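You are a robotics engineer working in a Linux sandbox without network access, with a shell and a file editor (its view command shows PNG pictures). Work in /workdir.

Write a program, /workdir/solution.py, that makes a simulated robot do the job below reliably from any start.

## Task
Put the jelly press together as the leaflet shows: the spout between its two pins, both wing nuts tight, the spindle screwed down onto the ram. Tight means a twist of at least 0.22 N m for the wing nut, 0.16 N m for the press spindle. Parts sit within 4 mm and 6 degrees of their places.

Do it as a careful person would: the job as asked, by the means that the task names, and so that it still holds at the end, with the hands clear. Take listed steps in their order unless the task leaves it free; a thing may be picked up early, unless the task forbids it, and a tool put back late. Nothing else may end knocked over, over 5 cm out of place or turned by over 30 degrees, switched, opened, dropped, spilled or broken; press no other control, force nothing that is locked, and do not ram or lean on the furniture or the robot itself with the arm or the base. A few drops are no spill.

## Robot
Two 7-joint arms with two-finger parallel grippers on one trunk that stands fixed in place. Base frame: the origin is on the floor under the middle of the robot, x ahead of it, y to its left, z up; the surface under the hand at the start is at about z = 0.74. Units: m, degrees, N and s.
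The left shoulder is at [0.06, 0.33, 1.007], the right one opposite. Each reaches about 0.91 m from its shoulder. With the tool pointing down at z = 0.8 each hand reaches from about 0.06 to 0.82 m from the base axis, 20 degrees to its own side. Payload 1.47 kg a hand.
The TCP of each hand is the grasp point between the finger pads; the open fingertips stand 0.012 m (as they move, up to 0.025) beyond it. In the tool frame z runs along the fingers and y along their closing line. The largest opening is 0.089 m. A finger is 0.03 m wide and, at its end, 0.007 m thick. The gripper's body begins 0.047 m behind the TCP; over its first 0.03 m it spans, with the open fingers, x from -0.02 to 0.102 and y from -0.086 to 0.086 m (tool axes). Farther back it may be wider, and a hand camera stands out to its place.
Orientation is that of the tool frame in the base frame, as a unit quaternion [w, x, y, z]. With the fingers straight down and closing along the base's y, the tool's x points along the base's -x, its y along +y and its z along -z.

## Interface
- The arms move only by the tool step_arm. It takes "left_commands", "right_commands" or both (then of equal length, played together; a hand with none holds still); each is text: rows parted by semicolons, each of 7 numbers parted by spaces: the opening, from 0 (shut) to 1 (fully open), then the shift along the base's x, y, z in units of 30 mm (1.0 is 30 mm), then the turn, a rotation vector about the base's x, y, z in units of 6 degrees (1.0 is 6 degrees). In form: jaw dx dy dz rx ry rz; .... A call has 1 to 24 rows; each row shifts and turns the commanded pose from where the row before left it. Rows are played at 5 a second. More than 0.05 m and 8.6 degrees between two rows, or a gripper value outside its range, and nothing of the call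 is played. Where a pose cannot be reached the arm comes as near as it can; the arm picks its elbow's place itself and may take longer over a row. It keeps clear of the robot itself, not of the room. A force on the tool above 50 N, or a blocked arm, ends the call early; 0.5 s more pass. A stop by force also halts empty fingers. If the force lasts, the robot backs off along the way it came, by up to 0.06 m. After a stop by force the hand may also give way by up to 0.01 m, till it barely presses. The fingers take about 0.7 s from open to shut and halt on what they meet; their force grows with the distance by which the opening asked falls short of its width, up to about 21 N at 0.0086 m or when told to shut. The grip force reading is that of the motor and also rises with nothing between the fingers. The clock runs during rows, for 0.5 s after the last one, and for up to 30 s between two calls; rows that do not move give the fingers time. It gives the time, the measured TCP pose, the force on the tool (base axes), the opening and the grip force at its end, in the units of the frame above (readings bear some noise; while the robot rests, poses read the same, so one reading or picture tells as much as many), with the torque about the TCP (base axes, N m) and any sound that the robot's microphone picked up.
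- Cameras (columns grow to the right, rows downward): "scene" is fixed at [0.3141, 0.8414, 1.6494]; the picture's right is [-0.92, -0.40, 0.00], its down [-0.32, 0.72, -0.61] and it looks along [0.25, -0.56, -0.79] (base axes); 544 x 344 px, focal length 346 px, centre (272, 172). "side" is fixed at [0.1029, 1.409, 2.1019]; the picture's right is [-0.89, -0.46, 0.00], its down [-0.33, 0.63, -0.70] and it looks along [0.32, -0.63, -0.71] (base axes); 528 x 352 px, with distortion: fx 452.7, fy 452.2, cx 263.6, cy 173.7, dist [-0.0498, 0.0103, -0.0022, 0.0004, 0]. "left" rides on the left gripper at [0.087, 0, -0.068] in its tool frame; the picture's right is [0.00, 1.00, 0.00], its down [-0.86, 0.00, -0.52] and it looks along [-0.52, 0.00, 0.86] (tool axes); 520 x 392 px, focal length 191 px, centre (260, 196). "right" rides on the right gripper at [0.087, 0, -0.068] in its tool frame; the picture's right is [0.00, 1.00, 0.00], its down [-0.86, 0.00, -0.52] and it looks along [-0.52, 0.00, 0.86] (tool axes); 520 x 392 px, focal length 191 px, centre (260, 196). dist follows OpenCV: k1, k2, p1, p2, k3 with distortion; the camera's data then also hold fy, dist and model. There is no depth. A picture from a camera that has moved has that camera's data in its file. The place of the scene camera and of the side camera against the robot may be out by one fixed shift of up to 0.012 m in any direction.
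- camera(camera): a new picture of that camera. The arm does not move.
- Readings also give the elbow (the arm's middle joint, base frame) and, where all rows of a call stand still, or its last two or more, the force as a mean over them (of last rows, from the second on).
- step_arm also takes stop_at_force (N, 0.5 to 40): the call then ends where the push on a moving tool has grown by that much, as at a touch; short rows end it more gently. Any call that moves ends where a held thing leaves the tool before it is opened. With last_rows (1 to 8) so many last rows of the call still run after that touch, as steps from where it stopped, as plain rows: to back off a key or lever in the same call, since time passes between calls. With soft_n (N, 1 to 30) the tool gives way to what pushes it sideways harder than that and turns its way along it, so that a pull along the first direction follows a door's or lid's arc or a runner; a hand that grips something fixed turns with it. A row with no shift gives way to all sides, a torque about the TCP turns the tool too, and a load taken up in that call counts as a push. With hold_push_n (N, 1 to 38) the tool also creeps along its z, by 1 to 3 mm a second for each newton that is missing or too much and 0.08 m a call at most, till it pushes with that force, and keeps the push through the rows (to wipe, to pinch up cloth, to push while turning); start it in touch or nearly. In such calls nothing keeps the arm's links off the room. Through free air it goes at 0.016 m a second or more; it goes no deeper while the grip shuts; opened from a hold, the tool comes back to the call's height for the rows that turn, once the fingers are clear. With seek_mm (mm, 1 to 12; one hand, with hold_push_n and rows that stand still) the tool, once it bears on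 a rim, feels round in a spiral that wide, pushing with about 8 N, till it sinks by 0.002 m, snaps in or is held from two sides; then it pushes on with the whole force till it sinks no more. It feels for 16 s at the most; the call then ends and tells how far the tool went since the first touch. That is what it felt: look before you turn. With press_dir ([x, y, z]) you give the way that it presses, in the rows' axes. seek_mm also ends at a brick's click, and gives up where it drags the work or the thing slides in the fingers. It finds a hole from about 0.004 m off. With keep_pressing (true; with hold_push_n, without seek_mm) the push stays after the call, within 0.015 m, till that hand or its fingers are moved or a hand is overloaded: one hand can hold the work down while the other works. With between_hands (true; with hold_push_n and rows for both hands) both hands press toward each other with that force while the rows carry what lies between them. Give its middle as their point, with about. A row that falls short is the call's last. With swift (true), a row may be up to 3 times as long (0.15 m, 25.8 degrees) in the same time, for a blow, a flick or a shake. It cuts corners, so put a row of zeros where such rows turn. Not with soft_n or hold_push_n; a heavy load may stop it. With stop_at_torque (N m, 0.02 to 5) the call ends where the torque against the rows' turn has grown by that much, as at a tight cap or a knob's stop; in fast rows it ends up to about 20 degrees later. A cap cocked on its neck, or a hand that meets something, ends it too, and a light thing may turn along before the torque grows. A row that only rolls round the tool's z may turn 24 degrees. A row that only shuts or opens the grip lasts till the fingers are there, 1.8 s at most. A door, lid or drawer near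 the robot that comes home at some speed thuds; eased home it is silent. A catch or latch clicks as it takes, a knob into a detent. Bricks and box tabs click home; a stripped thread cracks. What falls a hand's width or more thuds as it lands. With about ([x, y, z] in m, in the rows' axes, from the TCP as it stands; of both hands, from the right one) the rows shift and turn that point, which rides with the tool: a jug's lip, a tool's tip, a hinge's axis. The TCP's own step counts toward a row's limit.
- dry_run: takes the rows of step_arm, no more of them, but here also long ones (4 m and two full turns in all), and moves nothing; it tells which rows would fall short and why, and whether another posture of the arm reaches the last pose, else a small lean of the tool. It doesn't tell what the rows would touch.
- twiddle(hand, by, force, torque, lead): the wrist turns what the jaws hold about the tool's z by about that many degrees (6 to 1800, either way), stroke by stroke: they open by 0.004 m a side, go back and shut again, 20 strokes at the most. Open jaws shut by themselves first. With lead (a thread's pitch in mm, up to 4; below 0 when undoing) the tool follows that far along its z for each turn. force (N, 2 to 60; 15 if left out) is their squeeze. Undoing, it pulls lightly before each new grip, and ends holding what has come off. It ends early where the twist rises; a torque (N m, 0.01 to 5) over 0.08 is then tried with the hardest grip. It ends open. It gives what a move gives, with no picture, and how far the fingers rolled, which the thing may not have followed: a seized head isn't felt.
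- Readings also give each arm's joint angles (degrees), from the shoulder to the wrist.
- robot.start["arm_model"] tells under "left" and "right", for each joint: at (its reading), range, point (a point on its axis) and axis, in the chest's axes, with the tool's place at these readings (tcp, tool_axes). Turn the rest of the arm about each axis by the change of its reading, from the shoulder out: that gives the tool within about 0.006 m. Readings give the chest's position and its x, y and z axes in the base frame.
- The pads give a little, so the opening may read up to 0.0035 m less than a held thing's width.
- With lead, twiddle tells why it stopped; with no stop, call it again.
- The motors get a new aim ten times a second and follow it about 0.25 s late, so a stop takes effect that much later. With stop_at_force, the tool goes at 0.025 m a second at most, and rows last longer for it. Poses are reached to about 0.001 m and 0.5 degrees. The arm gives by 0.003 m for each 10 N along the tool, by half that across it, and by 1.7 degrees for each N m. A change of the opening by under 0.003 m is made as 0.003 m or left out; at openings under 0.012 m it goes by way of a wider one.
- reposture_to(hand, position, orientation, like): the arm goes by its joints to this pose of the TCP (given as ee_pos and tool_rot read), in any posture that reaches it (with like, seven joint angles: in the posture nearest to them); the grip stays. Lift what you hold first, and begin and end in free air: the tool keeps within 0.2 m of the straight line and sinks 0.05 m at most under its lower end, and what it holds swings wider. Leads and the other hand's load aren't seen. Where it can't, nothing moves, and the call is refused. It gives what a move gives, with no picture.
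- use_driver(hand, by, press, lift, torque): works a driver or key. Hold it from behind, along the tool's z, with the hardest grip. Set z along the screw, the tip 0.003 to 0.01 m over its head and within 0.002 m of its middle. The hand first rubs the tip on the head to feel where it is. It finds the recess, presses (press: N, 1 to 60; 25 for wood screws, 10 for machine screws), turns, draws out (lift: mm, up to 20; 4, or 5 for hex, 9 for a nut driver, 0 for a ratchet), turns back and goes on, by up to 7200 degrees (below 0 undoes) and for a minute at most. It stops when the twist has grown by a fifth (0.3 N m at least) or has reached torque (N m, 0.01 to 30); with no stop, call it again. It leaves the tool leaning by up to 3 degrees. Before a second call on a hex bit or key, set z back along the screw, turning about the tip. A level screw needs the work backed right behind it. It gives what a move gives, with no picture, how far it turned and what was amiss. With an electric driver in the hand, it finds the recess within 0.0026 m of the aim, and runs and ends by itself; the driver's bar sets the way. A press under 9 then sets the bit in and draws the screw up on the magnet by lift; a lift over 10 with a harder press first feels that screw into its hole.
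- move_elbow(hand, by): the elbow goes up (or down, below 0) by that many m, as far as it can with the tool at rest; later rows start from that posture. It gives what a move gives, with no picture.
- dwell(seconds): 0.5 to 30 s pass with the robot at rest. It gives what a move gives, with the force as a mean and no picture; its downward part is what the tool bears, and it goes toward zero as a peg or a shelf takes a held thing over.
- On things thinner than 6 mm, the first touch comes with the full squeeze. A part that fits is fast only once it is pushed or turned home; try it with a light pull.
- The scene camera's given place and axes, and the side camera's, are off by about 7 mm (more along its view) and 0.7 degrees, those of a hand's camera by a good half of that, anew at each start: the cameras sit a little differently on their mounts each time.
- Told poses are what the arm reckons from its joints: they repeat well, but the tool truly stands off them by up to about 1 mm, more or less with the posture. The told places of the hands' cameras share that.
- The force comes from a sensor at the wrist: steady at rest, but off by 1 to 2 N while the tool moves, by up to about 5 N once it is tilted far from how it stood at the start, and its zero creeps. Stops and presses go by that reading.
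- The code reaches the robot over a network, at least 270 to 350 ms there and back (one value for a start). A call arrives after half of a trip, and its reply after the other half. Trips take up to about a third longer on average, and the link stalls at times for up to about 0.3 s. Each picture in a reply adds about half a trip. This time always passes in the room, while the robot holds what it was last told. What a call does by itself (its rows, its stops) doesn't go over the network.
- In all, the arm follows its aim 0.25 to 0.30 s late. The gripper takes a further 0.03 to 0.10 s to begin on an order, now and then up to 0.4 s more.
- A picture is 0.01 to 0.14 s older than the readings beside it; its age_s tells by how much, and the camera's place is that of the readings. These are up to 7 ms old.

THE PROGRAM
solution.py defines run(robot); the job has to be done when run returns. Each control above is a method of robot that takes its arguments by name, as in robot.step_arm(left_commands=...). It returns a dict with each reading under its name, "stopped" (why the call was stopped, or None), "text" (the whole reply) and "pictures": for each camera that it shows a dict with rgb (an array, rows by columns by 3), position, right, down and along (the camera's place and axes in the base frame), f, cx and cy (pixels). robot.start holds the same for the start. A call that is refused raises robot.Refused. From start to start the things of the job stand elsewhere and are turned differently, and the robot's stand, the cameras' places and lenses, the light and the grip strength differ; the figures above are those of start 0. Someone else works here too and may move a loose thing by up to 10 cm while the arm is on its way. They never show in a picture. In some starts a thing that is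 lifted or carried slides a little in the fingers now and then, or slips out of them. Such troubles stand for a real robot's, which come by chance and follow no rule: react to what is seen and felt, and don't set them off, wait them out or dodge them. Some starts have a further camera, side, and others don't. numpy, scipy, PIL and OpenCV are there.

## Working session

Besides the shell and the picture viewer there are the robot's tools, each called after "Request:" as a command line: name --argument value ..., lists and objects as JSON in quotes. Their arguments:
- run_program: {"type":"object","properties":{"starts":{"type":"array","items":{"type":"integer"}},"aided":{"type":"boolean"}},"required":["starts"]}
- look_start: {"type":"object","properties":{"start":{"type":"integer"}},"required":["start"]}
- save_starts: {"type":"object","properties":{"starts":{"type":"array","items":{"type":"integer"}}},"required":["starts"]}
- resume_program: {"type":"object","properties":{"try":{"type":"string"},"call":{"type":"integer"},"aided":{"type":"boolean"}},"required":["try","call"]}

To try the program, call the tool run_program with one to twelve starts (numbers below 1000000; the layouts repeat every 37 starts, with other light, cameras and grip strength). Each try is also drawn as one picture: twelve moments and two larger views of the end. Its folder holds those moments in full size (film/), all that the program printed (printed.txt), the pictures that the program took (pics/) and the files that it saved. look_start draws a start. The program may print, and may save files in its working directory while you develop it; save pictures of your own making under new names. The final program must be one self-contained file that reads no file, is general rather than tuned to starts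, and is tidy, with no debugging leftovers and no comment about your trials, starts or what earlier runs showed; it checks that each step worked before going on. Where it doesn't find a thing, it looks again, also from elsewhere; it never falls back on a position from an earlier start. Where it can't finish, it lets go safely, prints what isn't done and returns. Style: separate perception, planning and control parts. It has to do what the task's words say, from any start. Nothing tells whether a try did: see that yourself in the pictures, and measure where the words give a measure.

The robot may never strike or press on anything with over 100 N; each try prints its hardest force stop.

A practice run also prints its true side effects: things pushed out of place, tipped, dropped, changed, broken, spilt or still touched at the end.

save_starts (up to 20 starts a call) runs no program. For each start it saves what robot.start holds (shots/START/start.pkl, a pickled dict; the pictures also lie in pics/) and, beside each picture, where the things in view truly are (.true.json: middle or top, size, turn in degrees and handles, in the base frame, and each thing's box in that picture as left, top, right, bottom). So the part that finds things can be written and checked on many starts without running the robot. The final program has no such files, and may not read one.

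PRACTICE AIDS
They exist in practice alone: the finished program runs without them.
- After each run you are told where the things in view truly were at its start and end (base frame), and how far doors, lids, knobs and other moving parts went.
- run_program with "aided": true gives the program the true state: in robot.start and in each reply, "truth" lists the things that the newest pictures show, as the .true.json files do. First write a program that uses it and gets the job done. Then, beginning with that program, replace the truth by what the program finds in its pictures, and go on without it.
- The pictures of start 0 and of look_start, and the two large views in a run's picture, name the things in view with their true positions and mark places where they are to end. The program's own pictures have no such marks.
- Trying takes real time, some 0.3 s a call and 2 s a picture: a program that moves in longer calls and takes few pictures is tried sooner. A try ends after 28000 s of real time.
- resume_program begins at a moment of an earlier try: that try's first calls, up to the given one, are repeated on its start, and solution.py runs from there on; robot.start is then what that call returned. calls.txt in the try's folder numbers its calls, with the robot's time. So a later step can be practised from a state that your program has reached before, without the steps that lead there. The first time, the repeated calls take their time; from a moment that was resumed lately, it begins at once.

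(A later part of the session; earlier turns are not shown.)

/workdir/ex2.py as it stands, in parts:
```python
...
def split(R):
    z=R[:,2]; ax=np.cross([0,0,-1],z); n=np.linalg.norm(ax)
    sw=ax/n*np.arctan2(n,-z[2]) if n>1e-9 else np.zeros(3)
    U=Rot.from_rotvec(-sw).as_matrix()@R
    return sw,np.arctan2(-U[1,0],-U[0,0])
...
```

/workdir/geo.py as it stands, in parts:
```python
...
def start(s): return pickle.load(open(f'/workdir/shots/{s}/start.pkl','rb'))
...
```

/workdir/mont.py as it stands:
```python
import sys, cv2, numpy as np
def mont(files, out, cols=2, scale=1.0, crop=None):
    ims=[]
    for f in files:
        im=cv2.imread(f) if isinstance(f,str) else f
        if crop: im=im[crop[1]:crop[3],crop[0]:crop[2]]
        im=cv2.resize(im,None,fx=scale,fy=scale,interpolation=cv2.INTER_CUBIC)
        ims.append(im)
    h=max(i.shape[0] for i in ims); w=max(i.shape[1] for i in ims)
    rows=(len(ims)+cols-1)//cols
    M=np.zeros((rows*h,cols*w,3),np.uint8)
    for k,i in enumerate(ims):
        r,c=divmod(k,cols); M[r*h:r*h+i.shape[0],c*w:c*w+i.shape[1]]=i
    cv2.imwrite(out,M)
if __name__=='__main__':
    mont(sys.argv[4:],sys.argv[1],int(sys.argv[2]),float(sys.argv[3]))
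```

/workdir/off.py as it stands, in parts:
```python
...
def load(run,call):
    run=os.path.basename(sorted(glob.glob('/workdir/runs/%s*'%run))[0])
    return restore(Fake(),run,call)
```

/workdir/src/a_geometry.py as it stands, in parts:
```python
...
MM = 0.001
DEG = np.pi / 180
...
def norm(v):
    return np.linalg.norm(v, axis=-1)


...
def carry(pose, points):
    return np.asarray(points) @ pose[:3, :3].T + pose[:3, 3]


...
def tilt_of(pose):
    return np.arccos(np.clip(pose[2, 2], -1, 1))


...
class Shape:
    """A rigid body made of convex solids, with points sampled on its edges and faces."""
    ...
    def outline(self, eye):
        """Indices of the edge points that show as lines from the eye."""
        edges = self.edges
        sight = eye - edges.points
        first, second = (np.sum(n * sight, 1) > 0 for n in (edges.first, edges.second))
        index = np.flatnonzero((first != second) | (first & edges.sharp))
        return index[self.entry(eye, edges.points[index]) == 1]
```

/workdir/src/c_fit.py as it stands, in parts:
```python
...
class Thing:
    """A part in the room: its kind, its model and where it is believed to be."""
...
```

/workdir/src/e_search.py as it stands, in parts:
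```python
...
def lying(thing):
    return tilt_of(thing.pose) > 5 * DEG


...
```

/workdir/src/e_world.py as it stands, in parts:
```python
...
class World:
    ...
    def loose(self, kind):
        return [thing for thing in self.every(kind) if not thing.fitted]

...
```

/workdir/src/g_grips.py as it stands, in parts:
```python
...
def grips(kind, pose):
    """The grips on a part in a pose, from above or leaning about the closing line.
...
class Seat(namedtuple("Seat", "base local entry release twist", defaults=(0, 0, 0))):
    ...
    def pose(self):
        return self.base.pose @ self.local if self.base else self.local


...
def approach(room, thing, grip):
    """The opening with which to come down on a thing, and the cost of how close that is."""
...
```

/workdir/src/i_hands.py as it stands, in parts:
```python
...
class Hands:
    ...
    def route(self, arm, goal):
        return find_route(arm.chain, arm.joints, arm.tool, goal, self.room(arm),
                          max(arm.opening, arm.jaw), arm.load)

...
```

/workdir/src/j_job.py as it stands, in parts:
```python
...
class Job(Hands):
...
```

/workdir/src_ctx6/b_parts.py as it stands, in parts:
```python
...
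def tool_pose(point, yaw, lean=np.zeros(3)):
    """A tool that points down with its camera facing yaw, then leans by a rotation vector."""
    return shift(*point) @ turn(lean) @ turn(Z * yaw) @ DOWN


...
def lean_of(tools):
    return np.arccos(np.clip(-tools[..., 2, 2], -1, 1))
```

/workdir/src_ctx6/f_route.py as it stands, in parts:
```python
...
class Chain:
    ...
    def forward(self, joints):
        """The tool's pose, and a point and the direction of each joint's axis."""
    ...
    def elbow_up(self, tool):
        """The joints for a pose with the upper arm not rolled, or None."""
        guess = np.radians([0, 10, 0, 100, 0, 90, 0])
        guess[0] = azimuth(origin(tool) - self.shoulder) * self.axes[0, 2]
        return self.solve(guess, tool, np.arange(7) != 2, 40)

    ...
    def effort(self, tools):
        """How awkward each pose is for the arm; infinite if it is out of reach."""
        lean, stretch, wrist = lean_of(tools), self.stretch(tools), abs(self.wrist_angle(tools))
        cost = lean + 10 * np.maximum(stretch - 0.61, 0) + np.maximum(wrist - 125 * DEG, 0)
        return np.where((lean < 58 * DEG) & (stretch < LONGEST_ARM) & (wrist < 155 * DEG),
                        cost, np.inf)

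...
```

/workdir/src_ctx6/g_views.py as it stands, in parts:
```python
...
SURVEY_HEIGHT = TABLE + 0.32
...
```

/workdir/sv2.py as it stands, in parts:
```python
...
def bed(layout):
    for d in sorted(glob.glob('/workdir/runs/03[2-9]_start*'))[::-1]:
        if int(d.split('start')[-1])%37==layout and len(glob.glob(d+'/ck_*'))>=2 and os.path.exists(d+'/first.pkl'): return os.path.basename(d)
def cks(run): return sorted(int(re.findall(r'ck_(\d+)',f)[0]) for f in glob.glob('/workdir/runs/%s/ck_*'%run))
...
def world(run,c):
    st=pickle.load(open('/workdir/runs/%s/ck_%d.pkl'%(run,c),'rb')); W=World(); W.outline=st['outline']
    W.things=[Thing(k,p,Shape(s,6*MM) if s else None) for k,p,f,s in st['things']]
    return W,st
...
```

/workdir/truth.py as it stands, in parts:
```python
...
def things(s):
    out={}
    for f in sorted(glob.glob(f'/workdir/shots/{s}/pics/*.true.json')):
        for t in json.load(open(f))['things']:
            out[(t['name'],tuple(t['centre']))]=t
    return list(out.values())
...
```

```bash
cd /workdir && cat src/e_search.py src/d_map.py
```

```text
# =============================================================================================
# Perception: searching for parts
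# =============================================================================================

# How many there are of a kind; its paints; how many turns about its z leave it the same (0 if it
# is round); the turns in which it rests on a flat top; the least merit at which it is believed.
Kind = namedtuple("Kind", "count paints symmetry rests least")
UPRIGHT = np.zeros(3)
KINDS = {
    "stand": Kind(1, ("green",), 1, (UPRIGHT,), 0.25),
    "yoke": Kind(1, ("green",), 2, (UPRIGHT,), 0.25),
    "ring": Kind(1, ("grey", "black"), 9, (UPRIGHT,), 0.25),
    "rack": Kind(1, ("walnut",), 2, (UPRIGHT,), 0.25),
    "board": Kind(1, ("walnut",), 1, (UPRIGHT,), 0.25),
    "hoop": Kind(1, ("red",), 9, (UPRIGHT,), 0.25),
    "pan": Kind(1, ("white",), 1, (UPRIGHT,), 0.17),
    "stave": Kind(9, ("oak",), 2, (UPRIGHT, X * 90 * DEG, Y * 90 * DEG), 0.37),
    "ram": Kind(1, ("walnut", "oak"), 0, (UPRIGHT, X * 111 * DEG), 0.25),
    "spindle": Kind(1, ("black", "grey"), 6, (X * 90 * DEG,), 0.25),
    "washer": Kind(2, ("white", "grey"), 0, (UPRIGHT,), 0.45),
    "nut": Kind(2, ("speck",), 2, (UPRIGHT, X * 98 * DEG), 0.36),
}
SUPPORTS = ("rack", "board")
SPINDLE_SEAT = shift(95 * MM, 0, 11 * MM)     # in the frame of the board


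def resting(shape, vector):
    """The pose in which a turned body rests on z = 0 with its middle over the origin."""
    pose = turn(vector)
    x, y, _ = carry(pose, shape.middle)
    return shift(-x, -y, -carry(pose, shape.corners)[:, 2].min()) @ pose if norm(vector) else pose


def best_views(views, point, count):
    showing = [view for view in views if view.shows(point + 0.02 * np.array([X, Y, -X, -Y])).any()]
    return sorted(showing, key=lambda view: norm(view.eye - point))[:count]


def evidence(views, images, masks, cells, levels, cell):
    """For a stack of level grids, the mean over the views of what they show at each cell."""
    sums = np.zeros((levels, *cells.shape[:2], 2), np.float32)
    for view, image, mask in zip(views, images, masks):
        pair = np.dstack([image, np.ones_like(image)]) * (mask == 0)[..., None]
        weight = (view.project(cells)[1] > 0.05) * (0.4 / norm(cells - view.eye)) ** 2
        weight = np.repeat(weight[..., None], 2, -1).astype(np.float32)
        lens = np.array([[view.focal, 0, view.centre[0]], [0, view.focal, view.centre[1]],
                         [0, 0, 1]]) @ view.pose[:3, :3].T
        for level in range(levels):
            plane = np.c_[cell * Y, cell * X, cells[0, 0] + level * cell * Z - view.eye]
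            sums[level] += weight * cv2.warpPerspective(
                pair, lens @ plane, cells.shape[1::-1],
                flags=cv2.INTER_LINEAR | cv2.WARP_INVERSE_MAP)
    return sums[..., 0] / (sums[..., 1] + 0.3)


def probes_of(thing, cell):
    """Points just inside a thing's edges, which count for it, and beside it, which count against."""
    shape = thing.shape
    outward = unit(shape.edges.first + shape.edges.second)
    inner, outer = (shape.edges.points + k * outward for k in (-0.6 * cell, 1.6 * cell))
    inner = carry(thing.pose, inner[shape.distance(inner) < 0.3 * MM])
    outer = carry(thing.pose, outer[shape.distance(outer) > cell])
    outer = outer[thing.entry(outer + 0.2 * Z, outer - 0.2 * Z) == 1]
    count = int(np.clip(shape.radius / MM * 1.5, 50, 200))
    inner, outer = (p[np.linspace(0, len(p) - 1, count).astype(int)] for p in (inner, outer))
    return np.vstack([inner, outer]), np.repeat([1, -0.7], count).astype(np.float32) / count


def likely_poses(kind, views, known, region):
    """Poses within a convex region at which the kind's paints fill its model, best first."""
    shape, (count, paints, symmetry, rests, _) = SHAPES[kind], KINDS[kind]
    cell = 4 * MM if shape.radius > 0.03 else 2.5 * MM
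    cells = grid(region.min(0) - shape.radius - 0.04, region.max(0) + shape.radius + 0.04, cell)
    masked = [thing for thing in known if thing.kind not in SUPPORTS or "walnut" in paints]
    top = 0.02 + max(carry(resting(shape, vector), shape.corners)[:, 2].max() for vector in rests)
    images = (np.maximum(view.paint(paints), 0.3 * (kind != "nut") * (1 - view.paint(["table"])))
              for view in views)
    volume = evidence(views, images, [view.covered(masked) | view.hand for view in views],
                      cells, int(top / cell) + 2, cell)
    inside = depth_inside(region, cells) > 0
    nearest = ndimage.distance_transform_edt((volume.max(0) < 0.35) | ~inside) * cell
    hollow = max(shape.distance(shape.middle[None])[0], 0)
    middles = np.argwhere(inside & (nearest < hollow + 3 * cell))
    if not len(middles):
        return []
    feet = cells[tuple(middles.T)]
    feet[:, 2] = ground_under(known, feet)
    strides = np.array(volume.strides)[[1, 2, 0]] // volume.itemsize
    starts = np.c_[middles, np.round((feet[:, 2] - TABLE) / cell)].astype(int) @ strides
    found = []
    for vector in rests:
        rest = resting(shape, vector)
        probes, weights = probes_of(Thing(kind, rest), cell)
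        period = 2 * np.pi / (1 if norm(vector) else symmetry or np.inf)
        steps = max(1, int(np.ceil(period / min(20 * DEG, 1.6 * cell / shape.radius))))
        for k in range(steps):
            spin = turn(Z * period * k / steps)
            spots = np.round(carry(spin, probes) / cell).astype(int)
            spots[:, 2] = np.clip(spots[:, 2], 0, len(volume) - 1)
            scores = sum(weight * volume.take(starts + offset, mode="clip")
                         for weight, offset in zip(weights, spots @ strides))
            for _ in range(count + 6):
                i = scores.argmax()
                if scores[i] < 0.08:
                    break
                found.append((scores[i], shift(*feet[i]) @ spin @ rest))
                scores[np.abs(middles - middles[i]).max(1) * cell < 0.016] = 0
    return [pose for _, pose in sorted(found, key=lambda pair: -pair[0])]


@lru_cache(maxsize=None)
def all_turns(kind, step=15 * DEG):
    """Rotations that cover every way in which a part may have come to lie."""
    turns, period = [], 2 * np.pi / (KINDS[kind].symmetry or np.inf)
    most_tilt = np.pi if norm(KINDS[kind].rests[-1]) else np.pi / 2
    for tilt in np.arange(0, most_tilt + step / 2, step):
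        bearings, rolls = (max(1, round(arc / step)) for arc in (2 * np.pi * np.sin(tilt), period))
        turns += [turn(heading(2 * np.pi * i / bearings) * tilt) @ turn(Z * period * k / rolls)
                  for i in range(bearings) for k in range(rolls)]
    return np.array(turns)


def edge_maps(view, pixels, size, hidden, bins):
    """For some directions, how strong an edge runs across each near some pixels of a size."""
    smooth = cv2.GaussianBlur(view.rgb, (0, 0), max(0.6, 0.25 * size))
    light = (0.15 + smooth.mean(-1, keepdims=True)) * 4 / max(1, 0.4 * size)
    dx, dy = (cv2.Sobel(smooth, cv2.CV_32F, k, 1 - k) / light for k in (1, 0))
    angles = np.arange(bins, dtype=np.float32) * np.float32(np.pi / bins)
    across = np.array([norm(np.cos(angle) * dx + np.sin(angle) * dy) for angle in angles])
    strength = np.maximum(across - np.roll(across, bins // 2, 0), 0) ** 2
    strength = np.where(hidden, np.float32(0.15), strength / (strength + np.float32(0.06)))
    return np.array([view.sample(cv2.GaussianBlur(each, (0, 0), 0.6 * size), pixels)
                     for each in strength])


def tumbled_poses(kind, views, known, centre, count, half=16, reach=8, bins=8):
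    """Poses near a centre, turned any way, at which the model's edges best meet the pictures'."""
    shape, turns = SHAPES[kind], all_turns(kind)
    cell, side = shape.radius / (half - 2), 2 * half + 1
    some = np.linspace(0, len(shape.edges.points) - 1, 400).astype(int)
    edges = Edges(*(column[some] for column in shape.edges))
    points, along, first, second = (
        (vectors @ turns[:, :3, :3].transpose(0, 2, 1)).astype(np.float32)
        for vectors in (edges.points - shape.middle, *edges[1:4]))
    offsets = box(*[range(-reach, reach + 1)] * 3) / MM
    offsets = cell * offsets[norm(offsets) < reach]
    scores = np.zeros((len(turns), len(offsets)), np.float32)
    for view in views:
        middle, slopes = view.project(centre)[0], view.slopes(centre[None])[0]
        size = cell * np.linalg.norm(slopes, 2)
        facing = [np.sum(n * (view.eye - centre - points), -1) > 0 for n in (first, second)]
        shown = np.nonzero((facing[0] != facing[1]) | (facing[0] & edges.sharp))
        spots = (view.project(centre + points[shown])[0] - middle) / size
        spots = np.clip(spots.round().astype(int) + half, 0, side - 1)
        way = along[shown] @ slopes.T
        way = np.round(np.arctan2(way[:, 0], -way[:, 1]) * bins / np.pi).astype(int) % bins
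        templates = sparse.csr_matrix(
            (1 / np.bincount(shown[0])[shown[0]], (shown[0], (way * side + spots[:, 0]) * side + spots[:, 1])),
            (len(turns), bins * side ** 2), np.float32)
        span = (-half - reach, -half - reach), (half + reach + 1, half + reach + 1)
        before = [thing for thing in known if thing.kind not in SUPPORTS
                  and norm(thing.middle - view.eye) < norm(centre - view.eye) - shape.radius]
        maps = edge_maps(view, middle + size * grid(*span, 1)[..., :2], size,
                         view.covered(before) | view.hand, bins)
        windows = np.lib.stride_tricks.sliding_window_view(maps, (2 * reach + 1,) * 2, (1, 2))
        shifts = np.round(offsets @ slopes.T / size).astype(int) + reach
        scores += (templates @ windows.reshape(bins * side ** 2, -1))[:, shifts @ (2 * reach + 1, 1)]
    poses = []
    for i in np.argsort(-scores.max(1))[:20 * count]:
        pose = shift(*centre + offsets[scores[i].argmax()]) @ turns[i] @ shift(*-shape.middle)
        if len(poses) < count and all(apart(pose, other)[1] > 20 * DEG for other in poses):
            poses.append(pose)
    return poses


def paint_share(thing, views, others):
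    """The share of the thing's expected surface that shows its paints."""
    faces, normals = (column[:300] for column in thing.shape.faces)
    points, normals = carry(thing.pose, faces), normals @ thing.pose[:3, :3].T
    marks = [np.zeros(3)]
    for view in views:
        front = points[np.sum(unit(view.eye - points) * normals, 1) > 0.3]
        shown = front[view.shows(front, [other for other in others if other is not thing])]
        marks.append(view.paint(KINDS[thing.kind].paints, view.project(shown)[0]))
    return np.concatenate(marks).mean()


def exposure(thing, views, others):
    """The largest share of a thing that any one of the views would show."""
    points = carry(thing.pose, thing.shape.faces.points[:60])
    others = [other for other in others if other is not thing]
    return max((view.shows(points, others).mean() for view in views
                if norm(view.eye - thing.middle) < 0.35 + 6 * thing.shape.radius), default=0)


def merit(thing, views, others):
    return edge_support(thing, views, others)[0] * np.sqrt(paint_share(thing, views, others))


def lying(thing):
    return tilt_of(thing.pose) > 5 * DEG


def freedom(thing):
    """How a loose thing may be moved in a fit to pictures from several sides."""
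    if lying(thing):
        return LOOSE
    return (FLAT if KINDS[thing.kind].symmetry else ROUND) + UPWARD * (thing.pose[2, 3] > TABLE + MM)


def hovering(thing, others):
    """How far a thing is believed to be over what lies under it."""
    cloud = thing.cloud[::max(1, len(thing.shape.cloud) // 600)]
    near = [other for other in others if other is not thing and other.kind != "clutter"
            and norm(other.middle - thing.middle) < other.shape.radius + thing.shape.radius + 0.2]
    starts, ends = cloud + 4 * MM * Z, cloud * (1, 1, 0) + (TABLE - 0.01) * Z
    shares = np.min([np.ones(len(cloud))] + [other.entry(starts, ends) for other in near], 0)
    gaps = np.minimum(shares * (starts - ends)[:, 2] - 4 * MM, cloud[:, 2] - TABLE)
    return gaps[shares > 0].min(initial=1)


def settle(thing, others):
    """Bring a tumbled thing into a rest that it is close to, and down on what is under it."""
    for vector in KINDS[thing.kind].rests:
        ups = [carry(turn(Z * 2 * np.pi * k / max(KINDS[thing.kind].symmetry, 1)), turn(vector)[2, :3])
               for k in range(KINDS[thing.kind].symmetry or 1)]
        up = max(np.array(ups) @ thing.pose[:3, :3].T, key=lambda way: way[2])
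        if up[2] > np.cos(min(2.5 * MM / thing.shape.radius, 6 * DEG)):
            thing.pose = turned_about(thing.middle, np.cross(up, Z)) @ thing.pose
    gap = hovering(thing, others)
    if abs(gap) < 3.5 * MM:
        thing.pose = raised(thing.pose, -gap)


def overlap(first, second):
    if norm(first.middle - second.middle) > first.shape.radius + second.shape.radius:
        return False
    points = carry(inverse(second.pose) @ first.pose, first.shape.faces.points[:60])
    near = -0.5 * MM if second.kind in SUPPORTS else 1.5 * MM
    return np.mean(second.shape.distance(points) < near) > 0.25


def best_fit(rivals, views, others, spread=None, reaches=(4, 2.8, 2, 1.4, 1, 1)):
    """Of some rival beliefs, each fitted to the pictures, the one with most merit; and that."""
    for rival in rivals:
        fit([rival], [freedom(rival) if spread is None else spread], views, others, reaches)
    return max(((rival, merit(rival, views, others)) for rival in rivals), key=lambda pair: pair[1])


def polish(thing, views, others):
    """Refit a thing from nearby poses for as long as that helps; tell its merit."""
    symmetry, extent = KINDS[thing.kind].symmetry, norm(thing.shape.corners[:, :2]).max()
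    slide, swing = min(0.012, extent / 4), min(0.012 / extent, 15 * DEG)
    moves = [shift(*way * slide) for way in (X, -X, Y, -Y)]
    if thing.shape.high[0] > 2 * thing.shape.high[1]:
        moves += [shift(2.2 * slide), shift(-2.2 * slide)]
    moves += [turn(Z * angle) for angle in (swing, -swing, np.pi)[:(0, 3, 2)[min(symmetry, 2)]]]
    views, others = best_views(views, thing.middle, 6), [o for o in others if o is not thing]
    best, tried = -1, [np.eye(4)]
    for _ in range(1 if lying(thing) else 4):
        rival, value = best_fit([thing.moved(thing.pose @ move) for move in tried], views, others,
                                reaches=(2.8, 2, 1.4, 1, 1))
        if value < best + 0.01:
            break
        best, thing.pose, tried = value, rival.pose, moves
    return best


def identify(rivals, views, others, may_tumble):
    """What best explains the pictures round some rival beliefs, and its merit."""
    kind, least = rivals[0].kind, KINDS[rivals[0].kind].least
    views = best_views(views, rivals[0].middle, 6)
    best, value = best_fit(rivals, views, others)
    if 0.5 * least < value < 0.55:
        value = polish(best, views, others)
    if may_tumble and views and (lying(best) or value < least + 0.15):
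        centre = best.middle if value > least else rivals[0].middle
        tumbled = [Thing(kind, pose) for pose in tumbled_poses(kind, views[:4], others, centre, 3)]
        other, more = best_fit(tumbled, views, others, LOOSE / 2, (2.8, 2.8, 2, 2, 1.4, 1.4, 1, 1))
        if more > value + 0.02 and abs(hovering(other, others)) < 6 * MM:
            best, value = other, more
    if tilt_of(best.pose) > 0.1 * DEG:
        settle(best, others)
    return best, value * min(1, exposure(best, views, others) / 0.6) ** 2


def search(kind, views, known, region, wanted, hints=(), may_tumble=True):
    """The likeliest further things of a kind, each fitted to the pictures, with their merits."""
    shape, least, found = SHAPES[kind], KINDS[kind].least, []
    poses = [*hints] + [board.pose @ SPINDLE_SEAT @ turn(Z * k * 30 * DEG) for board in known
                        for k in (0, 1) if (board.kind, kind) == ("board", "spindle")]
    poses += likely_poses(kind, views, known, region)
    distinct = (9 if KINDS[kind].symmetry == 9 else 25) * DEG
    for _ in range(wanted + len(hints) + (10 if shape.radius < 0.03 else 6)):
        if not poses or sum(value > least + 0.1 for _, value in found) >= wanted:
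            break
        middle = carry(poses[0], shape.middle)
        near = [norm(carry(pose, shape.middle) - middle) < 0.02 for pose in poses]
        rivals = []
        for pose in itertools.compress(poses, near):
            if len(rivals) < 5 and all(apart(pose, other.pose)[1] > distinct for other in rivals):
                rivals.append(Thing(kind, pose))
        others = known + [thing for thing, value in found if value > least]
        best, value = identify(rivals, views, others, may_tumble)
        poses = [pose for pose, gone in zip(poses, near)
                 if not gone and not (value > least and overlap(Thing(kind, pose), best))]
        twins = [pair for pair in found if pair[1] < value and overlap(best, pair[0])]
        if not any(overlap(best, other) for other in others if other not in dict(twins)):
            found = [pair for pair in found if pair not in twins] + [(best, value)]
    return sorted(found, key=lambda pair: -pair[1])


# =============================================================================================
# Perception: the table, and what stands on it besides the parts
# =============================================================================================


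def grid(low, high, cell, z=TABLE):
    """Points of a level grid; the first index runs along x and the second along y."""
    xs, ys = (np.arange(a, b, cell) for a, b in zip(low[:2], high[:2]))
    return np.stack(np.broadcast_arrays(xs[:, None], ys, z), -1)


def depth_inside(outline, points):
    """How far points lie inside a convex outline; negative outside it."""
    sides = ConvexHull(outline).equations
    return -(np.asarray(points)[..., :2] @ sides[:, :2].T + sides[:, 2]).max(-1)


def grown(outline, margin):
    around = np.reshape(outline, (-1, 1, 2)) + polygon(margin, 8)
    return cv2.convexHull(around.reshape(-1, 2).astype(np.float32))[:, 0]


def table_outline(views):
    """The rectangle round the largest level patch that has the table's colour."""
    cells = grid((-0.3, -1.3), (1.3, 1.3), 0.01)
    votes, seen = np.zeros((2, *cells.shape[:2]))
    for view in views:
        pixels, distance = view.project(cells)[0], norm(cells - view.eye)
        glare = view.sample(view.rgb, pixels).min(-1) > 0.93
        weight = (view.shows(cells) & ~glare & (distance < 1.1)) / distance ** 2
        votes += weight * (view.paint(["table"], pixels) > 0.5)
        seen += weight
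    patch = ndimage.binary_opening(votes > 0.45 * seen, np.ones((3, 3)))
    labels, count = ndimage.label(ndimage.binary_dilation(patch, iterations=3))
    if not count:
        return None
    largest = patch & (labels == np.bincount(labels[patch]).argmax())
    return cv2.boxPoints(cv2.minAreaRect(cells[largest][:, :2].astype(np.float32)))


def find_clutter(views, things, *regions, cell=0.01):
    """Convex things round whatever hides the table from every side and is no known thing."""
    cells = grid(regions[-1].min(0), regions[-1].max(0), cell)
    known = [view.covered(things, 2) for view in views]

    def see_through(points):
        clear, blocked = np.zeros((2, *points.shape[:-1]))
        for view, mask in zip(views, known):
            pixels = view.project(points)[0]
            counts = (view.shows(points) & (norm(points - view.eye) < 0.8)
                      & (view.sample(view.rgb, pixels).min(-1) < 0.93))
            table = view.paint(["table"], pixels) > 0.5
            clear += counts & table
            blocked += counts & ~table & (view.sample(mask, pixels, cv2.INTER_NEAREST) == 0)
        return clear, blocked

    clear, blocked = see_through(cells)
    footprint = (blocked >= 2) & (clear <= 0.15 * blocked)
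    footprint &= np.all([depth_inside(region, cells) > cell for region in regions], 0)
    footprint = ndimage.binary_opening(footprint, np.ones((2, 2)))
    labels, count = ndimage.label(footprint, np.ones((3, 3)))
    room = ndimage.distance_transform_edt(footprint) * cell
    clutter = []
    for patch in (labels == k + 1 for k in range(count)):
        heights = np.arange(0, min(0.3, 6 * room[patch].max()), cell)
        columns = cells[patch][:, None] + heights[:, None] * Z
        clear, blocked = see_through(columns)
        solid = columns[np.minimum.accumulate((clear <= 0.15 * blocked), axis=1)]
        corners = (solid[:, None] + box((-6, 6), (-6, 6), (0, 10))).reshape(-1, 3)
        shape = Shape([corners[ConvexHull(corners).vertices]], 6 * MM)
        clutter.append(Thing("clutter", np.eye(4), shape))
    return clutter
```

```bash
cd /workdir && cat src/c_fit.py; cat sv2.py t25.py
```

```text
# =============================================================================================
# Perception: pictures, and fitting part models to their edges
# =============================================================================================

CAMERA_ON_TOOL = np.array([[0.0, -0.8560, -0.5170, 0.0866],
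                           [1.0, 0.0, 0.0, 0.0],
                           [0.0, -0.5170, 0.8560, -0.0674],
                           [0.0, 0.0, 0.0, 1.0]])

# How a pose may be off: each column is one likely shift and turn, in the base's axes.
FLAT = np.diag([0.02, 0.02, 0, 0, 0, 0.3])
ROUND = np.diag([0.02, 0.02, 0, 0, 0, 0])
LOOSE = np.diag([0.02, 0.02, 0.01, 0.2, 0.2, 0.3])
UPWARD = np.diag([0, 0, MM, 0, 0, 0])

# How a camera may be off, in its own axes, once its picture of the fingers is right.
MOUNT_SPREAD = np.diag([0.5 * MM, 0.5 * MM, 1.5 * MM] + [0.4 * DEG] * 3)
MOUNT_SPREAD[:3, 3:] = np.cross(carry(inverse(CAMERA_ON_TOOL), 0.005 * Z), 0.4 * DEG * np.eye(3)).T

# How each paint looks against the table: the mean and spread of its brightness; then for redness
# and for yellowness the value at the table's brightness, its slope with brightness, its spread.
PALETTE = {
    "table": (0.0, 0.25, 0.0, -0.07, 0.018, -0.01, -0.22, 0.04),
    "green": (-0.55, 0.45, -0.29, 0.35, 0.11, -0.22, -0.29, 0.05),
    "white": (0.33, 0.22, -0.04, -0.07, 0.025, -0.27, -0.19, 0.045),
    "grey": (-0.6, 0.55, -0.09, 0.02, 0.04, -0.375, -0.04, 0.06),
    "black": (-1.8, 0.45, -0.09, 0.0, 0.035, -0.38, 0.0, 0.05),
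    "oak": (-0.8, 0.48, 0.12, -0.12, 0.036, -0.025, -0.27, 0.056),
    "walnut": (-0.9, 0.42, 0.17, -0.13, 0.04, -0.2, -0.2, 0.06),
    "red": (-1.2, 0.53, 0.13, -0.515, 0.1, -0.14, -0.18, 0.08),
}


class Thing:
    """A part in the room: its kind, its model and where it is believed to be."""

    def __init__(self, kind, pose, shape=None):
        self.kind, self.pose = kind, pose
        self.shape = shape or SHAPES[kind]
        self.fitted = False

    @property
    def middle(self):
        return carry(self.pose, self.shape.middle)

    @property
    def cloud(self):
        return carry(self.pose, self.shape.cloud)

    def moved(self, pose):
        return Thing(self.kind, pose, self.shape)

    def entry(self, starts, ends, grow=-0.3 * MM):
        """The share of each way, from start to end, after which it enters the thing; else 1."""
        starts = np.broadcast_to(starts, ends.shape)
        ways, offsets = ends - starts, self.middle - starts
        along = np.clip(np.sum(ways * offsets, 1) / np.sum(ways * ways, 1), 0, 1)
        near = norm(ways * along[:, None] - offsets) < self.shape.radius + abs(grow)
        shares = np.ones(len(ends))
        if near.any():
            back = inverse(self.pose)
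            shares[near] = self.shape.entry(carry(back, starts[near]), carry(back, ends[near]), grow)
        return shares


def ground_under(things, points, top=TABLE + 0.06):
    """The height of what lies under each point, from a given height down."""
    ends = points * (1, 1, 0) + TABLE * Z
    shares = [thing.entry(ends + (top - TABLE) * Z, ends, 0) for thing in things]
    return top + (TABLE - top) * np.min([np.ones(len(points))] + shares, 0)


class Lens:
    """How a hand's camera truly sits against its told place."""

    def __init__(self):
        self.error, self.hands = np.eye(4), {}


class View:
    """One picture from a hand's camera."""

    def __init__(self, picture, lens, opening):
        self.rgb = np.asarray(picture["rgb"], np.float32) / 255
        self.lens, self.opening = lens, opening
        self.focal = picture["f"]
        self.centre = np.array([picture["cx"], picture["cy"]]) - 0.5
        self.told = np.eye(4)
        self.told[:3] = np.array([picture[k] for k in ("right", "down", "along", "position")]).T
        left, _, right = np.linalg.svd(self.told[:3, :3])
        self.told[:3, :3] = left @ right

    @property
    def tool(self):
        return self.told @ inverse(CAMERA_ON_TOOL)

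    @property
    def pose(self):
        return self.told @ self.lens.error

    @property
    def eye(self):
        return origin(self.pose)

    def project(self, points):
        """Pixel places and depths of points."""
        local = carry(inverse(self.pose), points)
        depth = np.maximum(local[..., 2], 1e-3)
        return self.centre + self.focal * local[..., :2] / depth[..., None], depth

    def slopes(self, points):
        """How the pixel places of points change as these move: one 2 x 3 matrix for each."""
        pixels, depth = self.project(points)
        axes = self.pose[:3, :3].T
        return ((self.focal * axes[:2] - (pixels - self.centre)[..., None] * axes[2])
                / depth[:, None, None])

    def at_height(self, pixels, z):
        """Where the rays through pixels meet a level plane."""
        flat = (np.asarray(pixels, float) - self.centre) / self.focal
        rays = np.concatenate([flat, np.ones_like(flat[..., :1])], -1) @ self.pose[:3, :3].T
        return self.eye + rays * ((z - self.eye[2]) / np.minimum(rays[..., 2], -1e-3))[..., None]

    def sample(self, image, pixels, how=cv2.INTER_LINEAR):
        grid = np.asarray(pixels, np.float32)
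        flat = grid.reshape(-1, 2)
        padded = np.zeros((-(-len(flat) // 512) * 512 + 512, 2), np.float32)
        padded[:len(flat)] = flat
        values = cv2.remap(image, padded.reshape(-1, 512, 2), None, how,
                           borderMode=cv2.BORDER_REPLICATE)
        return values.reshape(-1, *image.shape[2:])[:len(flat)].reshape(
            grid.shape[:-1] + image.shape[2:])

    def silhouette(self, solids, pose):
        mask = np.zeros(self.rgb.shape[:2], np.uint8)
        pixels, depth = self.project(carry(pose, np.vstack(solids)))
        pixels = np.c_[(pixels * 8).round(), depth > 0.01].astype(np.int32)
        for corners in np.split(pixels, np.cumsum([len(s) for s in solids[:-1]])):
            corners = corners[corners[:, 2] > 0, :2]
            if len(corners) > 2:
                cv2.fillConvexPoly(mask, cv2.convexHull(corners), 1, shift=3)
        return mask

    def covered(self, things, margin=1):
        """The pixels that things cover, with a margin in pixels."""
        mask = np.zeros(self.rgb.shape[:2], np.uint8)
        for thing in things:
            mask |= self.silhouette(thing.shape.solids, thing.pose)
        return cv2.dilate(mask, np.ones((2 * margin + 1,) * 2, np.uint8))

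    @property
    def hand(self):
        """The pixels that the camera's own gripper covers."""
        shape = gripper(self.opening)
        if shape not in self.lens.hands:
            mask = self.silhouette(shape.solids[:9], self.tool)
            self.lens.hands[shape] = cv2.dilate(mask, np.ones((9, 9), np.uint8))
        return self.lens.hands[shape]

    def tones(self):
        """Each pixel's brightness, redness and yellowness, as logarithms, against the table's."""
        red, green, blue = np.log(cv2.GaussianBlur(self.rgb, (3, 3), 0.6) + 0.03).transpose(2, 0, 1)
        tones = np.dstack([(red + green + blue) / 3, red - green, green - blue])
        some = tones[::3, ::3][self.hand[::3, ::3] == 0]
        table = np.array([-0.5, 0.09, 0.41])
        for spread in ((0.6, 0.13, 0.17), (0.5, 0.07, 0.1), (0.5, 0.05, 0.08)):
            alike = some[norm((some - table) / spread) < 1]
            if len(alike) > 100:
                table = np.median(alike, 0)
        return (tones - table).astype(np.float32)

    @cached_property
    def paints(self):
        """For each paint, how likely each pixel is to show it; a speck is unlike its surround."""
        light, red, yellow = self.tones().transpose(2, 0, 1)
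        noise = 1 + 0.5 * np.minimum(light, 0) ** 2
        odds = {}
        for name, (mean, spread, *lines) in PALETTE.items():
            square = ((light - mean) / spread) ** 2
            for tone, (at, slope, width) in zip((red, yellow), (lines[:3], lines[3:])):
                square += ((tone - at - slope * light) / (width * noise)) ** 2
            odds[name] = (1 + square / 8) ** -5.5 / (spread * lines[2] * lines[5] * noise ** 2)
        total = sum(odds.values()) + 2
        paints = {name: value / total for name, value in odds.items()}
        surround = cv2.medianBlur((self.rgb * 255).astype(np.uint8), 41) / np.float32(255)
        contrast = np.log((cv2.GaussianBlur(self.rgb, (3, 3), 0.6) + 0.1) / (surround + 0.1))
        paints["speck"] = 1 - np.exp(-np.sum(contrast ** 2, -1) / np.float32(0.12))
        return {name: (255 * share).astype(np.uint8) for name, share in paints.items()}

    def paint(self, names, pixels=None):
        """How likely some pixels, or all, are to show any of the named paints."""
        return sum(self.paints[name] if pixels is None else self.sample(self.paints[name], pixels)
                   for name in names) / np.float32(255)

    def imagined(self, tool):
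        """The same camera at another pose of the tool, to tell what it would show."""
        other = copy.copy(self)
        other.told = tool @ CAMERA_ON_TOOL
        return other

    def shows(self, points, others=()):
        """Which points lie in the picture, clear of the gripper and of other things."""
        pixels, depth = self.project(points)
        limit = np.array(self.rgb.shape[1::-1]) - 5
        seen = (depth > 0.03) & np.all((pixels > 4) & (pixels < limit), -1)
        seen &= self.sample(self.hand, pixels, cv2.INTER_NEAREST) == 0
        for other in others:
            seen[seen] = other.entry(self.eye, points[seen]) == 1
        return seen


def visible_edges(view, thing, others):
    """Indices of the thing's edge points that should show in the view."""
    index = thing.shape.outline(carry(inverse(thing.pose), view.eye))
    points = carry(thing.pose, thing.shape.edges.points[index])
    return index[view.shows(points, [o for o in others if o is not thing])]


def edge_normals(view, thing, index):
    """Edge points in the room, their pixel places, picture normals and the normals' slopes."""
    points = carry(thing.pose, thing.shape.edges.points[index])
    slopes = view.slopes(points)
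    tangent = np.einsum("nij,nj->ni", slopes, thing.shape.edges.along[index] @ thing.pose[:3, :3].T)
    normal = unit(tangent[:, ::-1] * (1, -1))
    return points, view.project(points)[0], normal, np.einsum("ni,nij->nj", normal, slopes)


def find_edges(view, pixels, normal, reach):
    """Offset and contrast of the likeliest picture edge across each expected one."""
    steps = np.arange(-np.ceil(2 * reach) - 2, np.ceil(2 * reach) + 2.1, 0.5)
    line = pixels[:, None] + steps[:, None] * normal[:, None]
    side = (normal[:, ::-1] * (1, -1))[:, None]
    colours = sum(view.sample(view.rgb, line + k * side, cv2.INTER_CUBIC) for k in (-1, 0, 1)) / 3
    light = 0.15 + (colours[:, 3:] + colours[:, :-3]).mean(-1) / 2
    contrast = norm(colours[:, 3:] - colours[:, :-3])
    steps = steps[:-3] + 0.75
    before, here, after = contrast[:, :-2], contrast[:, 1:-1], contrast[:, 2:]
    relative = here / light[:, 1:-1]
    merit = np.where((here >= before) & (here > after),
                     relative / (relative + 0.4) * np.exp(-0.5 * (steps[1:-1] / reach) ** 2), 0)
    best = np.arange(len(pixels)), merit.argmax(1)
    bend = np.minimum((before - 2 * here + after)[best], -1e-6)
    offset = steps[1:-1][best[1]] + np.clip(0.25 * (before - after)[best] / bend, -0.25, 0.25)
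    return offset, np.where(merit[best] > 0, relative[best], 0)


def aim_lens(views):
    """Shift the lens of some pictures with open jaws till the fingers show where they are."""
    view, fingers = views[0], Thing("fingers", views[0].tool, open_fingertips())
    light = np.percentile([each.rgb.mean(-1) for each in views], 75, 0)
    light = np.clip(3 * light / np.median(light) - 1, 0, 1).astype(np.float32)
    edges = fingers.shape.edges
    first, second = (np.sum(normals * (origin(CAMERA_ON_TOOL) - edges.points), 1) > 0
                     for normals in (edges.first, edges.second))
    rim = np.flatnonzero((first != second) & (edges.points[:, 2] > -0.02))
    for step, count, blur in ((3, 6, 4), (1, 3, 1.5), (0.3, 3, 1), (0.1, 3, 1)):
        shifts = box(*[step * np.arange(-count, count + 1)] * 3)
        points, _, normal, _ = edge_normals(view, fingers, rim)
        pixels = view.project(points - shifts[:, None] @ view.pose[:3, :3].T)[0]
        outer, inner = (view.sample(cv2.GaussianBlur(light, (0, 0), blur), pixels + side * normal)
                        for side in (blur, -blur))
        view.lens.error = view.lens.error @ shift(*shifts[np.abs(outer - inner).sum(1).argmax()])
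    view.lens.hands.clear()


def twist_rows(slopes, points, centre):
    return np.hstack([slopes, np.cross(points - centre, slopes)])


def twisted(pose, step, centre):
    return shift(*step[:3]) @ turned_about(centre, step[3:]) @ pose


def fit(things, spreads, views, others=(), reaches=(4, 2.8, 2, 1.4, 1, 1), lenses=(), focus=None):
    """Move things, and any given lenses, until their edges lie on those in the pictures.

    Each round looks for edges within one of the reaches, in pixels. Edges near a given focus
    count most.
    """
    spread = block_diag(*spreads, *[MOUNT_SPREAD] * len(lenses))
    total, shown = np.zeros(len(spread)), {}
    for count, reach in enumerate(reaches):
        matrix, vector = np.zeros((len(spread),) * 2), np.zeros(len(spread))
        for (i, thing), view in itertools.product(enumerate(things), views):
            if count % 3 == 0:
                shown[i, view] = visible_edges(view, thing, {*things, *others})
            if len(shown[i, view]) < 4:
                continue
            points, pixels, normal, slopes = edge_normals(view, thing, shown[i, view])
            offset, contrast = find_edges(view, pixels, normal, reach)
            weight = (contrast ** 2 / (contrast ** 2 + 0.05)
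                      / (1 + (offset / (0.6 * reach)) ** 2) ** 2 / reach ** 2)
            if focus is not None:
                weight *= 0.05 + np.exp(-(norm(points - focus) / 0.04) ** 2)
            rows = np.zeros((len(points), len(spread)))
            rows[:, 6 * i:6 * i + 6] = twist_rows(slopes, points, thing.middle)
            if view.lens in lenses:
                k = 6 * (len(things) + lenses.index(view.lens))
                rows[:, k:k + 6] = -twist_rows(slopes @ view.pose[:3, :3],
                                               carry(inverse(view.pose), points), 0)
            matrix += rows.T @ (rows * weight[:, None])
            vector += rows.T @ (offset * weight)
        step = np.linalg.solve(spread.T @ matrix @ spread + np.eye(len(spread)),
                               spread.T @ vector - total)
        total += step
        moves = (spread @ step).reshape(-1, 6)
        for thing, move in zip(things, moves):
            thing.pose = twisted(thing.pose, move, thing.middle)
        for lens, move in zip(lenses, moves[len(things):]):
            lens.error = lens.error @ twisted(np.eye(4), move, np.zeros(3))


def hinge(thing, point, vector):
    """The shift and turn of a thing's middle as it turns a little about a point."""
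    return np.r_[np.cross(vector, thing.middle - point), vector]


def play_in_hand(thing, tool):
    """How a held thing may be off: it slides down; a wide one also sags and skews on the pads."""
    pads, axes = carry(tool, 0.018 * Z), tool[:3, :3].T
    sag = np.cross(thing.middle - pads, -Z) * 1.5 * DEG / 0.06
    skew = DEG * (1.0 if thing.shape.radius > 0.06 else 0.05)
    return np.array([np.r_[Z * MM, 0, 0, 0], hinge(thing, pads, sag),
                     np.r_[axes[0] * (0.1 * MM + 0.05 * skew), 0, 0, 0],
                     np.r_[axes[1] * (0.05 * MM + 0.02 * skew), 0, 0, 0],
                     hinge(thing, pads, axes[1] * skew), hinge(thing, pads, axes[2] * skew)]).T


def edge_support(thing, views, others=()):
    """The share of the thing's expected edges that the pictures confirm, and their number."""
    marks = [np.zeros(0)]
    for view in views:
        index = visible_edges(view, thing, others)
        if len(index):
            _, pixels, normal, _ = edge_normals(view, thing, index)
            offset, contrast = find_edges(view, pixels, normal, 1.0)
            marks.append(contrast ** 2 / (contrast ** 2 + 0.03) * np.exp(-(offset / 1.0) ** 2))
    marks = np.concatenate(marks)
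    return marks.sum() / (len(marks) + 5), len(marks)
"""load survey test bed runs"""
from show import *
import glob,re
def bed(layout):
    for d in sorted(glob.glob('/workdir/runs/03[2-9]_start*'))[::-1]:
        if int(d.split('start')[-1])%37==layout and len(glob.glob(d+'/ck_*'))>=2 and os.path.exists(d+'/first.pkl'): return os.path.basename(d)
def cks(run): return sorted(int(re.findall(r'ck_(\d+)',f)[0]) for f in glob.glob('/workdir/runs/%s/ck_*'%run))
def vs(run): return sorted(int(re.findall(r'v_(\d+)',f)[0]) for f in glob.glob('/workdir/runs/%s/v_*'%run))
def world(run,c):
    st=pickle.load(open('/workdir/runs/%s/ck_%d.pkl'%(run,c),'rb')); W=World(); W.outline=st['outline']
    W.things=[Thing(k,p,Shape(s,6*MM) if s else None) for k,p,f,s in st['things']]
    return W,st
def allviews(run):
    a,b=cks(run)[:2]; W,st=world(run,a); L={h:Lens() for h in HANDS}
    for h in L: L[h].error=st['arms'][h][0]
    far,near=[],[]
    first=pickle.load(open('/workdir/runs/%s/first.pkl'%run,'rb'))
    for h in HANDS: far.append(View(first[h],L[h],0.0888))
    for c in vs(run):
        v,_=getview(run,c); v.lens=L[pickle.load(open('/workdir/runs/%s/v_%d.pkl'%(run,c),'rb'))['hand']]
        (far if c<=a else near).append(v)
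    return W,far,near,L
if __name__=='__main__':
    ims=[]
    for n in map(int,sys.argv[1:]):
        run=bed(n); W,far,near,L=allviews(run); W,_=world(run,cks(run)[1])
        b=W.every('board')[0]
        for v in near[:4]: ims.append(draw(v,W.every('nut'),1.5,(carry(b.pose,(-0.08,0,0)),230)))
    mont(ims,'v/a.png',4,1)
from sv2 import *
import dev
for n in (list(map(int,sys.argv[2:])) or range(37))[int(sys.argv[1])::2]:
    W,far,near,L=allviews(bed(n)); b=W.every('board')[0]; log=[]; dev.note=lambda *a: log.append(a)
    W.things=[t for t in W.things if t.kind!='nut']; t0=time.time()
    W.find(('stave',),far,grown(W.outline,0.02)); t1=time.time()
    W.find(('nut',),near,grown(carry(b.pose,(-0.09,0,0))[:2],0.14))
    print(n,[(a[1][0],[(float(x[0]),x[2]) for x in a[2]]) for a in log],'%.0f %.0fs'%(t1-t0,time.time()-t1),flush=True)
    pickle.dump([(t.kind,t.pose,t.shape.solids if t.kind=='clutter' else None) for t in W.things],open('/tmp/w%d.pkl'%n,'wb'))
```

```bash
cd /workdir && export OMP_NUM_THREADS=1 && ls /tmp/w*.pkl | wc -l; ls /tmp/f*.pkl; cat dev.py | head -40; cat show.py | head -40
```

```text
37
/tmp/f16nut.pkl
/tmp/f23stave.pkl
/tmp/f33stave.pkl
/tmp/f34stave.pkl
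/tmp/f35nut.pkl
/tmp/f6nut.pkl
/tmp/f8stave.pkl
/tmp/f8yoke.pkl
import glob,pickle,time,sys
exec(''.join(open(f).read() for f in sorted(glob.glob('/workdir/src/*.py'))))
np.set_printoptions(precision=4,suppress=True,linewidth=170)
def draw(view,things,scale=3,crop=None,others=None,gamma=1):
    im=cv2.resize((view.rgb[...,::-1]**gamma*255).astype(np.uint8),None,fx=scale,fy=scale,interpolation=cv2.INTER_CUBIC)
    P=[]
    for t in things:
        i=visible_edges(view,t,things if others is None else others)
        if not len(i): continue
        _,px,n,_=edge_normals(view,t,i); P.append(px)
        for p,m in zip((px+0.5)*scale-0.5,n):
            d=np.array([m[1],-m[0]])*1.5
            cv2.line(im,tuple(((p-d)*8).astype(int)),tuple(((p+d)*8).astype(int)),(255,255,0),1,cv2.LINE_AA,3)
    if crop is not None:
        c=(view.project(crop[0])[0]*scale).astype(int); h=crop[1]
        im=cv2.copyMakeBorder(im,2*h,2*h,2*h,2*h,0); c=np.clip(c,-h,np.array([520,392])*scale+h).astype(int); im=im[c[1]+h:c[1]+3*h,c[0]+h:c[0]+3*h]
    return im[::-1,::-1].copy()
def note(*a): pass
"""show.py run call[,call..] [scale] [crop half px] [kind]: the program's pictures with the beliefs at the next look overlaid"""
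from dev import *
from mont import mont
import os
def getview(run,c):
    d='/workdir/runs/'+run; m=pickle.load(open(f'{d}/v_{c}.pkl','rb'))
    L=Lens(); L.error=m['lens']; t=m['told']
    v=View(dict(rgb=cv2.imdecode(m['png'],1)[...,::-1],f=m['focal'],cx=m['centre'][0]+.5,cy=m['centre'][1]+.5,right=t[:3,0],down=t[:3,1],along=t[:3,2],position=t[:3,3]),L,m['opening'])
    return v,[Thing(k,p) for k,p in m.get('after',m['things'])]
if __name__=='__main__':
    run=sys.argv[1]; sc=float(sys.argv[3]) if len(sys.argv)>3 else 1.5; h=int(sys.argv[4]) if len(sys.argv)>4 else 0; ims=[]
    for c in sys.argv[2].split(','):
        v,K=getview(run,int(c.rstrip('r')))
        if v is None: continue
        tip=carry(v.tool,(0,0,float(sys.argv[5]) if len(sys.argv)>5 else 0.04))
        ims.append(draw(v,[] if c.endswith('r') else K,sc,(tip,h) if h else None))
    mont(ims,'v/a.png',max(1,min(len(ims),int(1900/ims[0].shape[1]))),1)
```

```bash
cd /workdir && export OMP_NUM_THREADS=1 && cat > pf.py <<'EOF'
"""planner failure inspection: pf.py layout kind"""
from sv2 import *
import dev
S=pickle.load(open('shots/0/start.pkl','rb'))
class R: start=S
def setup(n,kind):
    H=Job(R()); W=H.world; W.outline=world(bed(n),cks(bed(n))[0])[0].outline
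    for k,p,f,s in pickle.load(open('/tmp/f%d%s.pkl'%(n,kind),'rb')):
        t=Thing(k,p,Shape(s,6*MM) if s else None); t.fitted=f; W.things.append(t)
    for a in H.arms.values():
        side=np.sign(a.chain.shoulder[1]); r=H.route(a,tool_pose((0.3, side * 0.55, SURVEY_HEIGHT + 0.02), side * 130 * DEG)); a.joints=r.joints; a.tool=a.chain.forward(r.joints)[0]
    H.relax=lambda a: None
    for a in H.arms.values(): a.joints=a.chain.elbow_up(a.tool)
    return H
def topview(W,name='v/a.png',sc=1000,extra=(),centre=None,half=None):
    lo=W.outline.min(0)-0.05; hi=W.outline.max(0)+0.05
    if centre is not None: lo=centre[:2]-half; hi=centre[:2]+half
    im=np.full((int((hi[0]-lo[0])*sc),int((hi[1]-lo[1])*sc),3),255,np.uint8)
    px=lambda p:(np.c_[(hi[1]-p[:,1]),(hi[0]-p[:,0])]*sc).astype(np.int32)
    cv2.polylines(im,[px(W.outline)],True,(0,0,0))
    L=[(t.shape,t.pose,(0,0,255) if lying(t) else (0,150,0) if t.fitted else (150,150,150) if t.kind=='clutter' else (200,0,0)) for t in W.things]+[(s,p,(200,0,200)) for s,p in extra]
    for s,p,c in L:
        for so in s.solids: cv2.polylines(im,[cv2.convexHull(px(carry(p,so)))],True,c)
    return im
if __name__=='__main__':
    ims=[]
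    for a in sys.argv[1:]:
        n,kind=a.split(':'); n=int(n); H=setup(n,kind); W=H.world
        for th in W.loose(kind):
            room=H.planner.room(th); res=[]
            for g in grips(kind,th.pose):
                e=min(c.effort(th.pose@g.closing) for c in H.chains.values())
                if e<np.inf: res.append((round(lean_of(th.pose@g.closing)/DEG),round(g.width*1e3),approach(room,th,g)[1]<np.inf))
            print(n,kind,th.middle,round(tilt_of(th.pose)/DEG),'z',th.pose[:3,2],'dist',[round(norm((th.middle-c.shoulder)[:2]),2) for c in H.chains.values()],'reach',len(res),'ok',sorted({r[:2] for r in res if r[2]}))
        ims.append(cv2.resize(topview(W,sc=1500,centre=th.middle,half=0.2),(600,600)))
    mont(ims,'v/a.png',3,1)
EOF
python pf.py 8:stave 23:stave 33:stave 34:stave 6:nut 16:nut 35:nut 8:yoke
```

```text
8 stave [ 0.6165 -0.0063  0.7555] 90 z [0.8329 0.5534 0.0006] dist [np.float64(0.65), np.float64(0.64)] reach 48 ok []
23 stave [ 0.6188 -0.2475  0.7468] 90 z [ 0.9985 -0.0553 -0.0019] dist [np.float64(0.8), np.float64(0.57)] reach 30 ok []
33 stave [ 0.495  -0.1163  0.7557] 90 z [ 0.4855 -0.8743 -0.0025] dist [np.float64(0.62), np.float64(0.48)] reach 66 ok []
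34 stave [ 0.5211 -0.2018  0.7516] 89 z [ 0.9925 -0.1211  0.0183] dist [np.float64(0.7), np.float64(0.48)] reach 103 ok []
6 nut [ 0.4772 -0.0256  0.7567] 91 z [-0.998  -0.0615 -0.0134] dist [np.float64(0.55), np.float64(0.52)] reach 126 ok []
16 nut [ 0.4589 -0.2915  0.7509] 139 z [-0.5851 -0.2847 -0.7593] dist [np.float64(0.74), np.float64(0.4)] reach 121 ok [(0, 12), (0, 22), (1, 43), (1, 45), (10, 12), (10, 22), (10, 43), (10, 45), (20, 12), (20, 22), (20, 43), (20, 45), (35, 12), (35, 22), (35, 43), (35, 45), (45, 12), (45, 22), (45, 43), (45, 45), (55, 12), (55, 22), (55, 43), (55, 45)]
35 nut [ 0.4039 -0.1561  0.7475] 99 z [-0.7787  0.6074 -0.1571] dist [np.float64(0.6), np.float64(0.39)] reach 264 ok [(0, 43), (9, 22), (9, 43), (9, 45), (10, 12), (10, 43), (13, 12), (13, 22), (13, 43), (13, 45), (20, 12), (20, 43), (22, 12), (22, 22), (22, 43), (22, 45), (35, 12), (35, 22), (35, 43), (36, 12), (36, 22), (36, 43), (45, 12), (45, 22), (45, 43), (46, 12), (46, 22), (46, 43), (55, 12), (55, 22), (55, 43)]
8 yoke [0.4619 0.1355 0.751 ] 0 z [0. 0. 1.] dist [np.float64(0.45), np.float64(0.62)] reach 22 ok []
```

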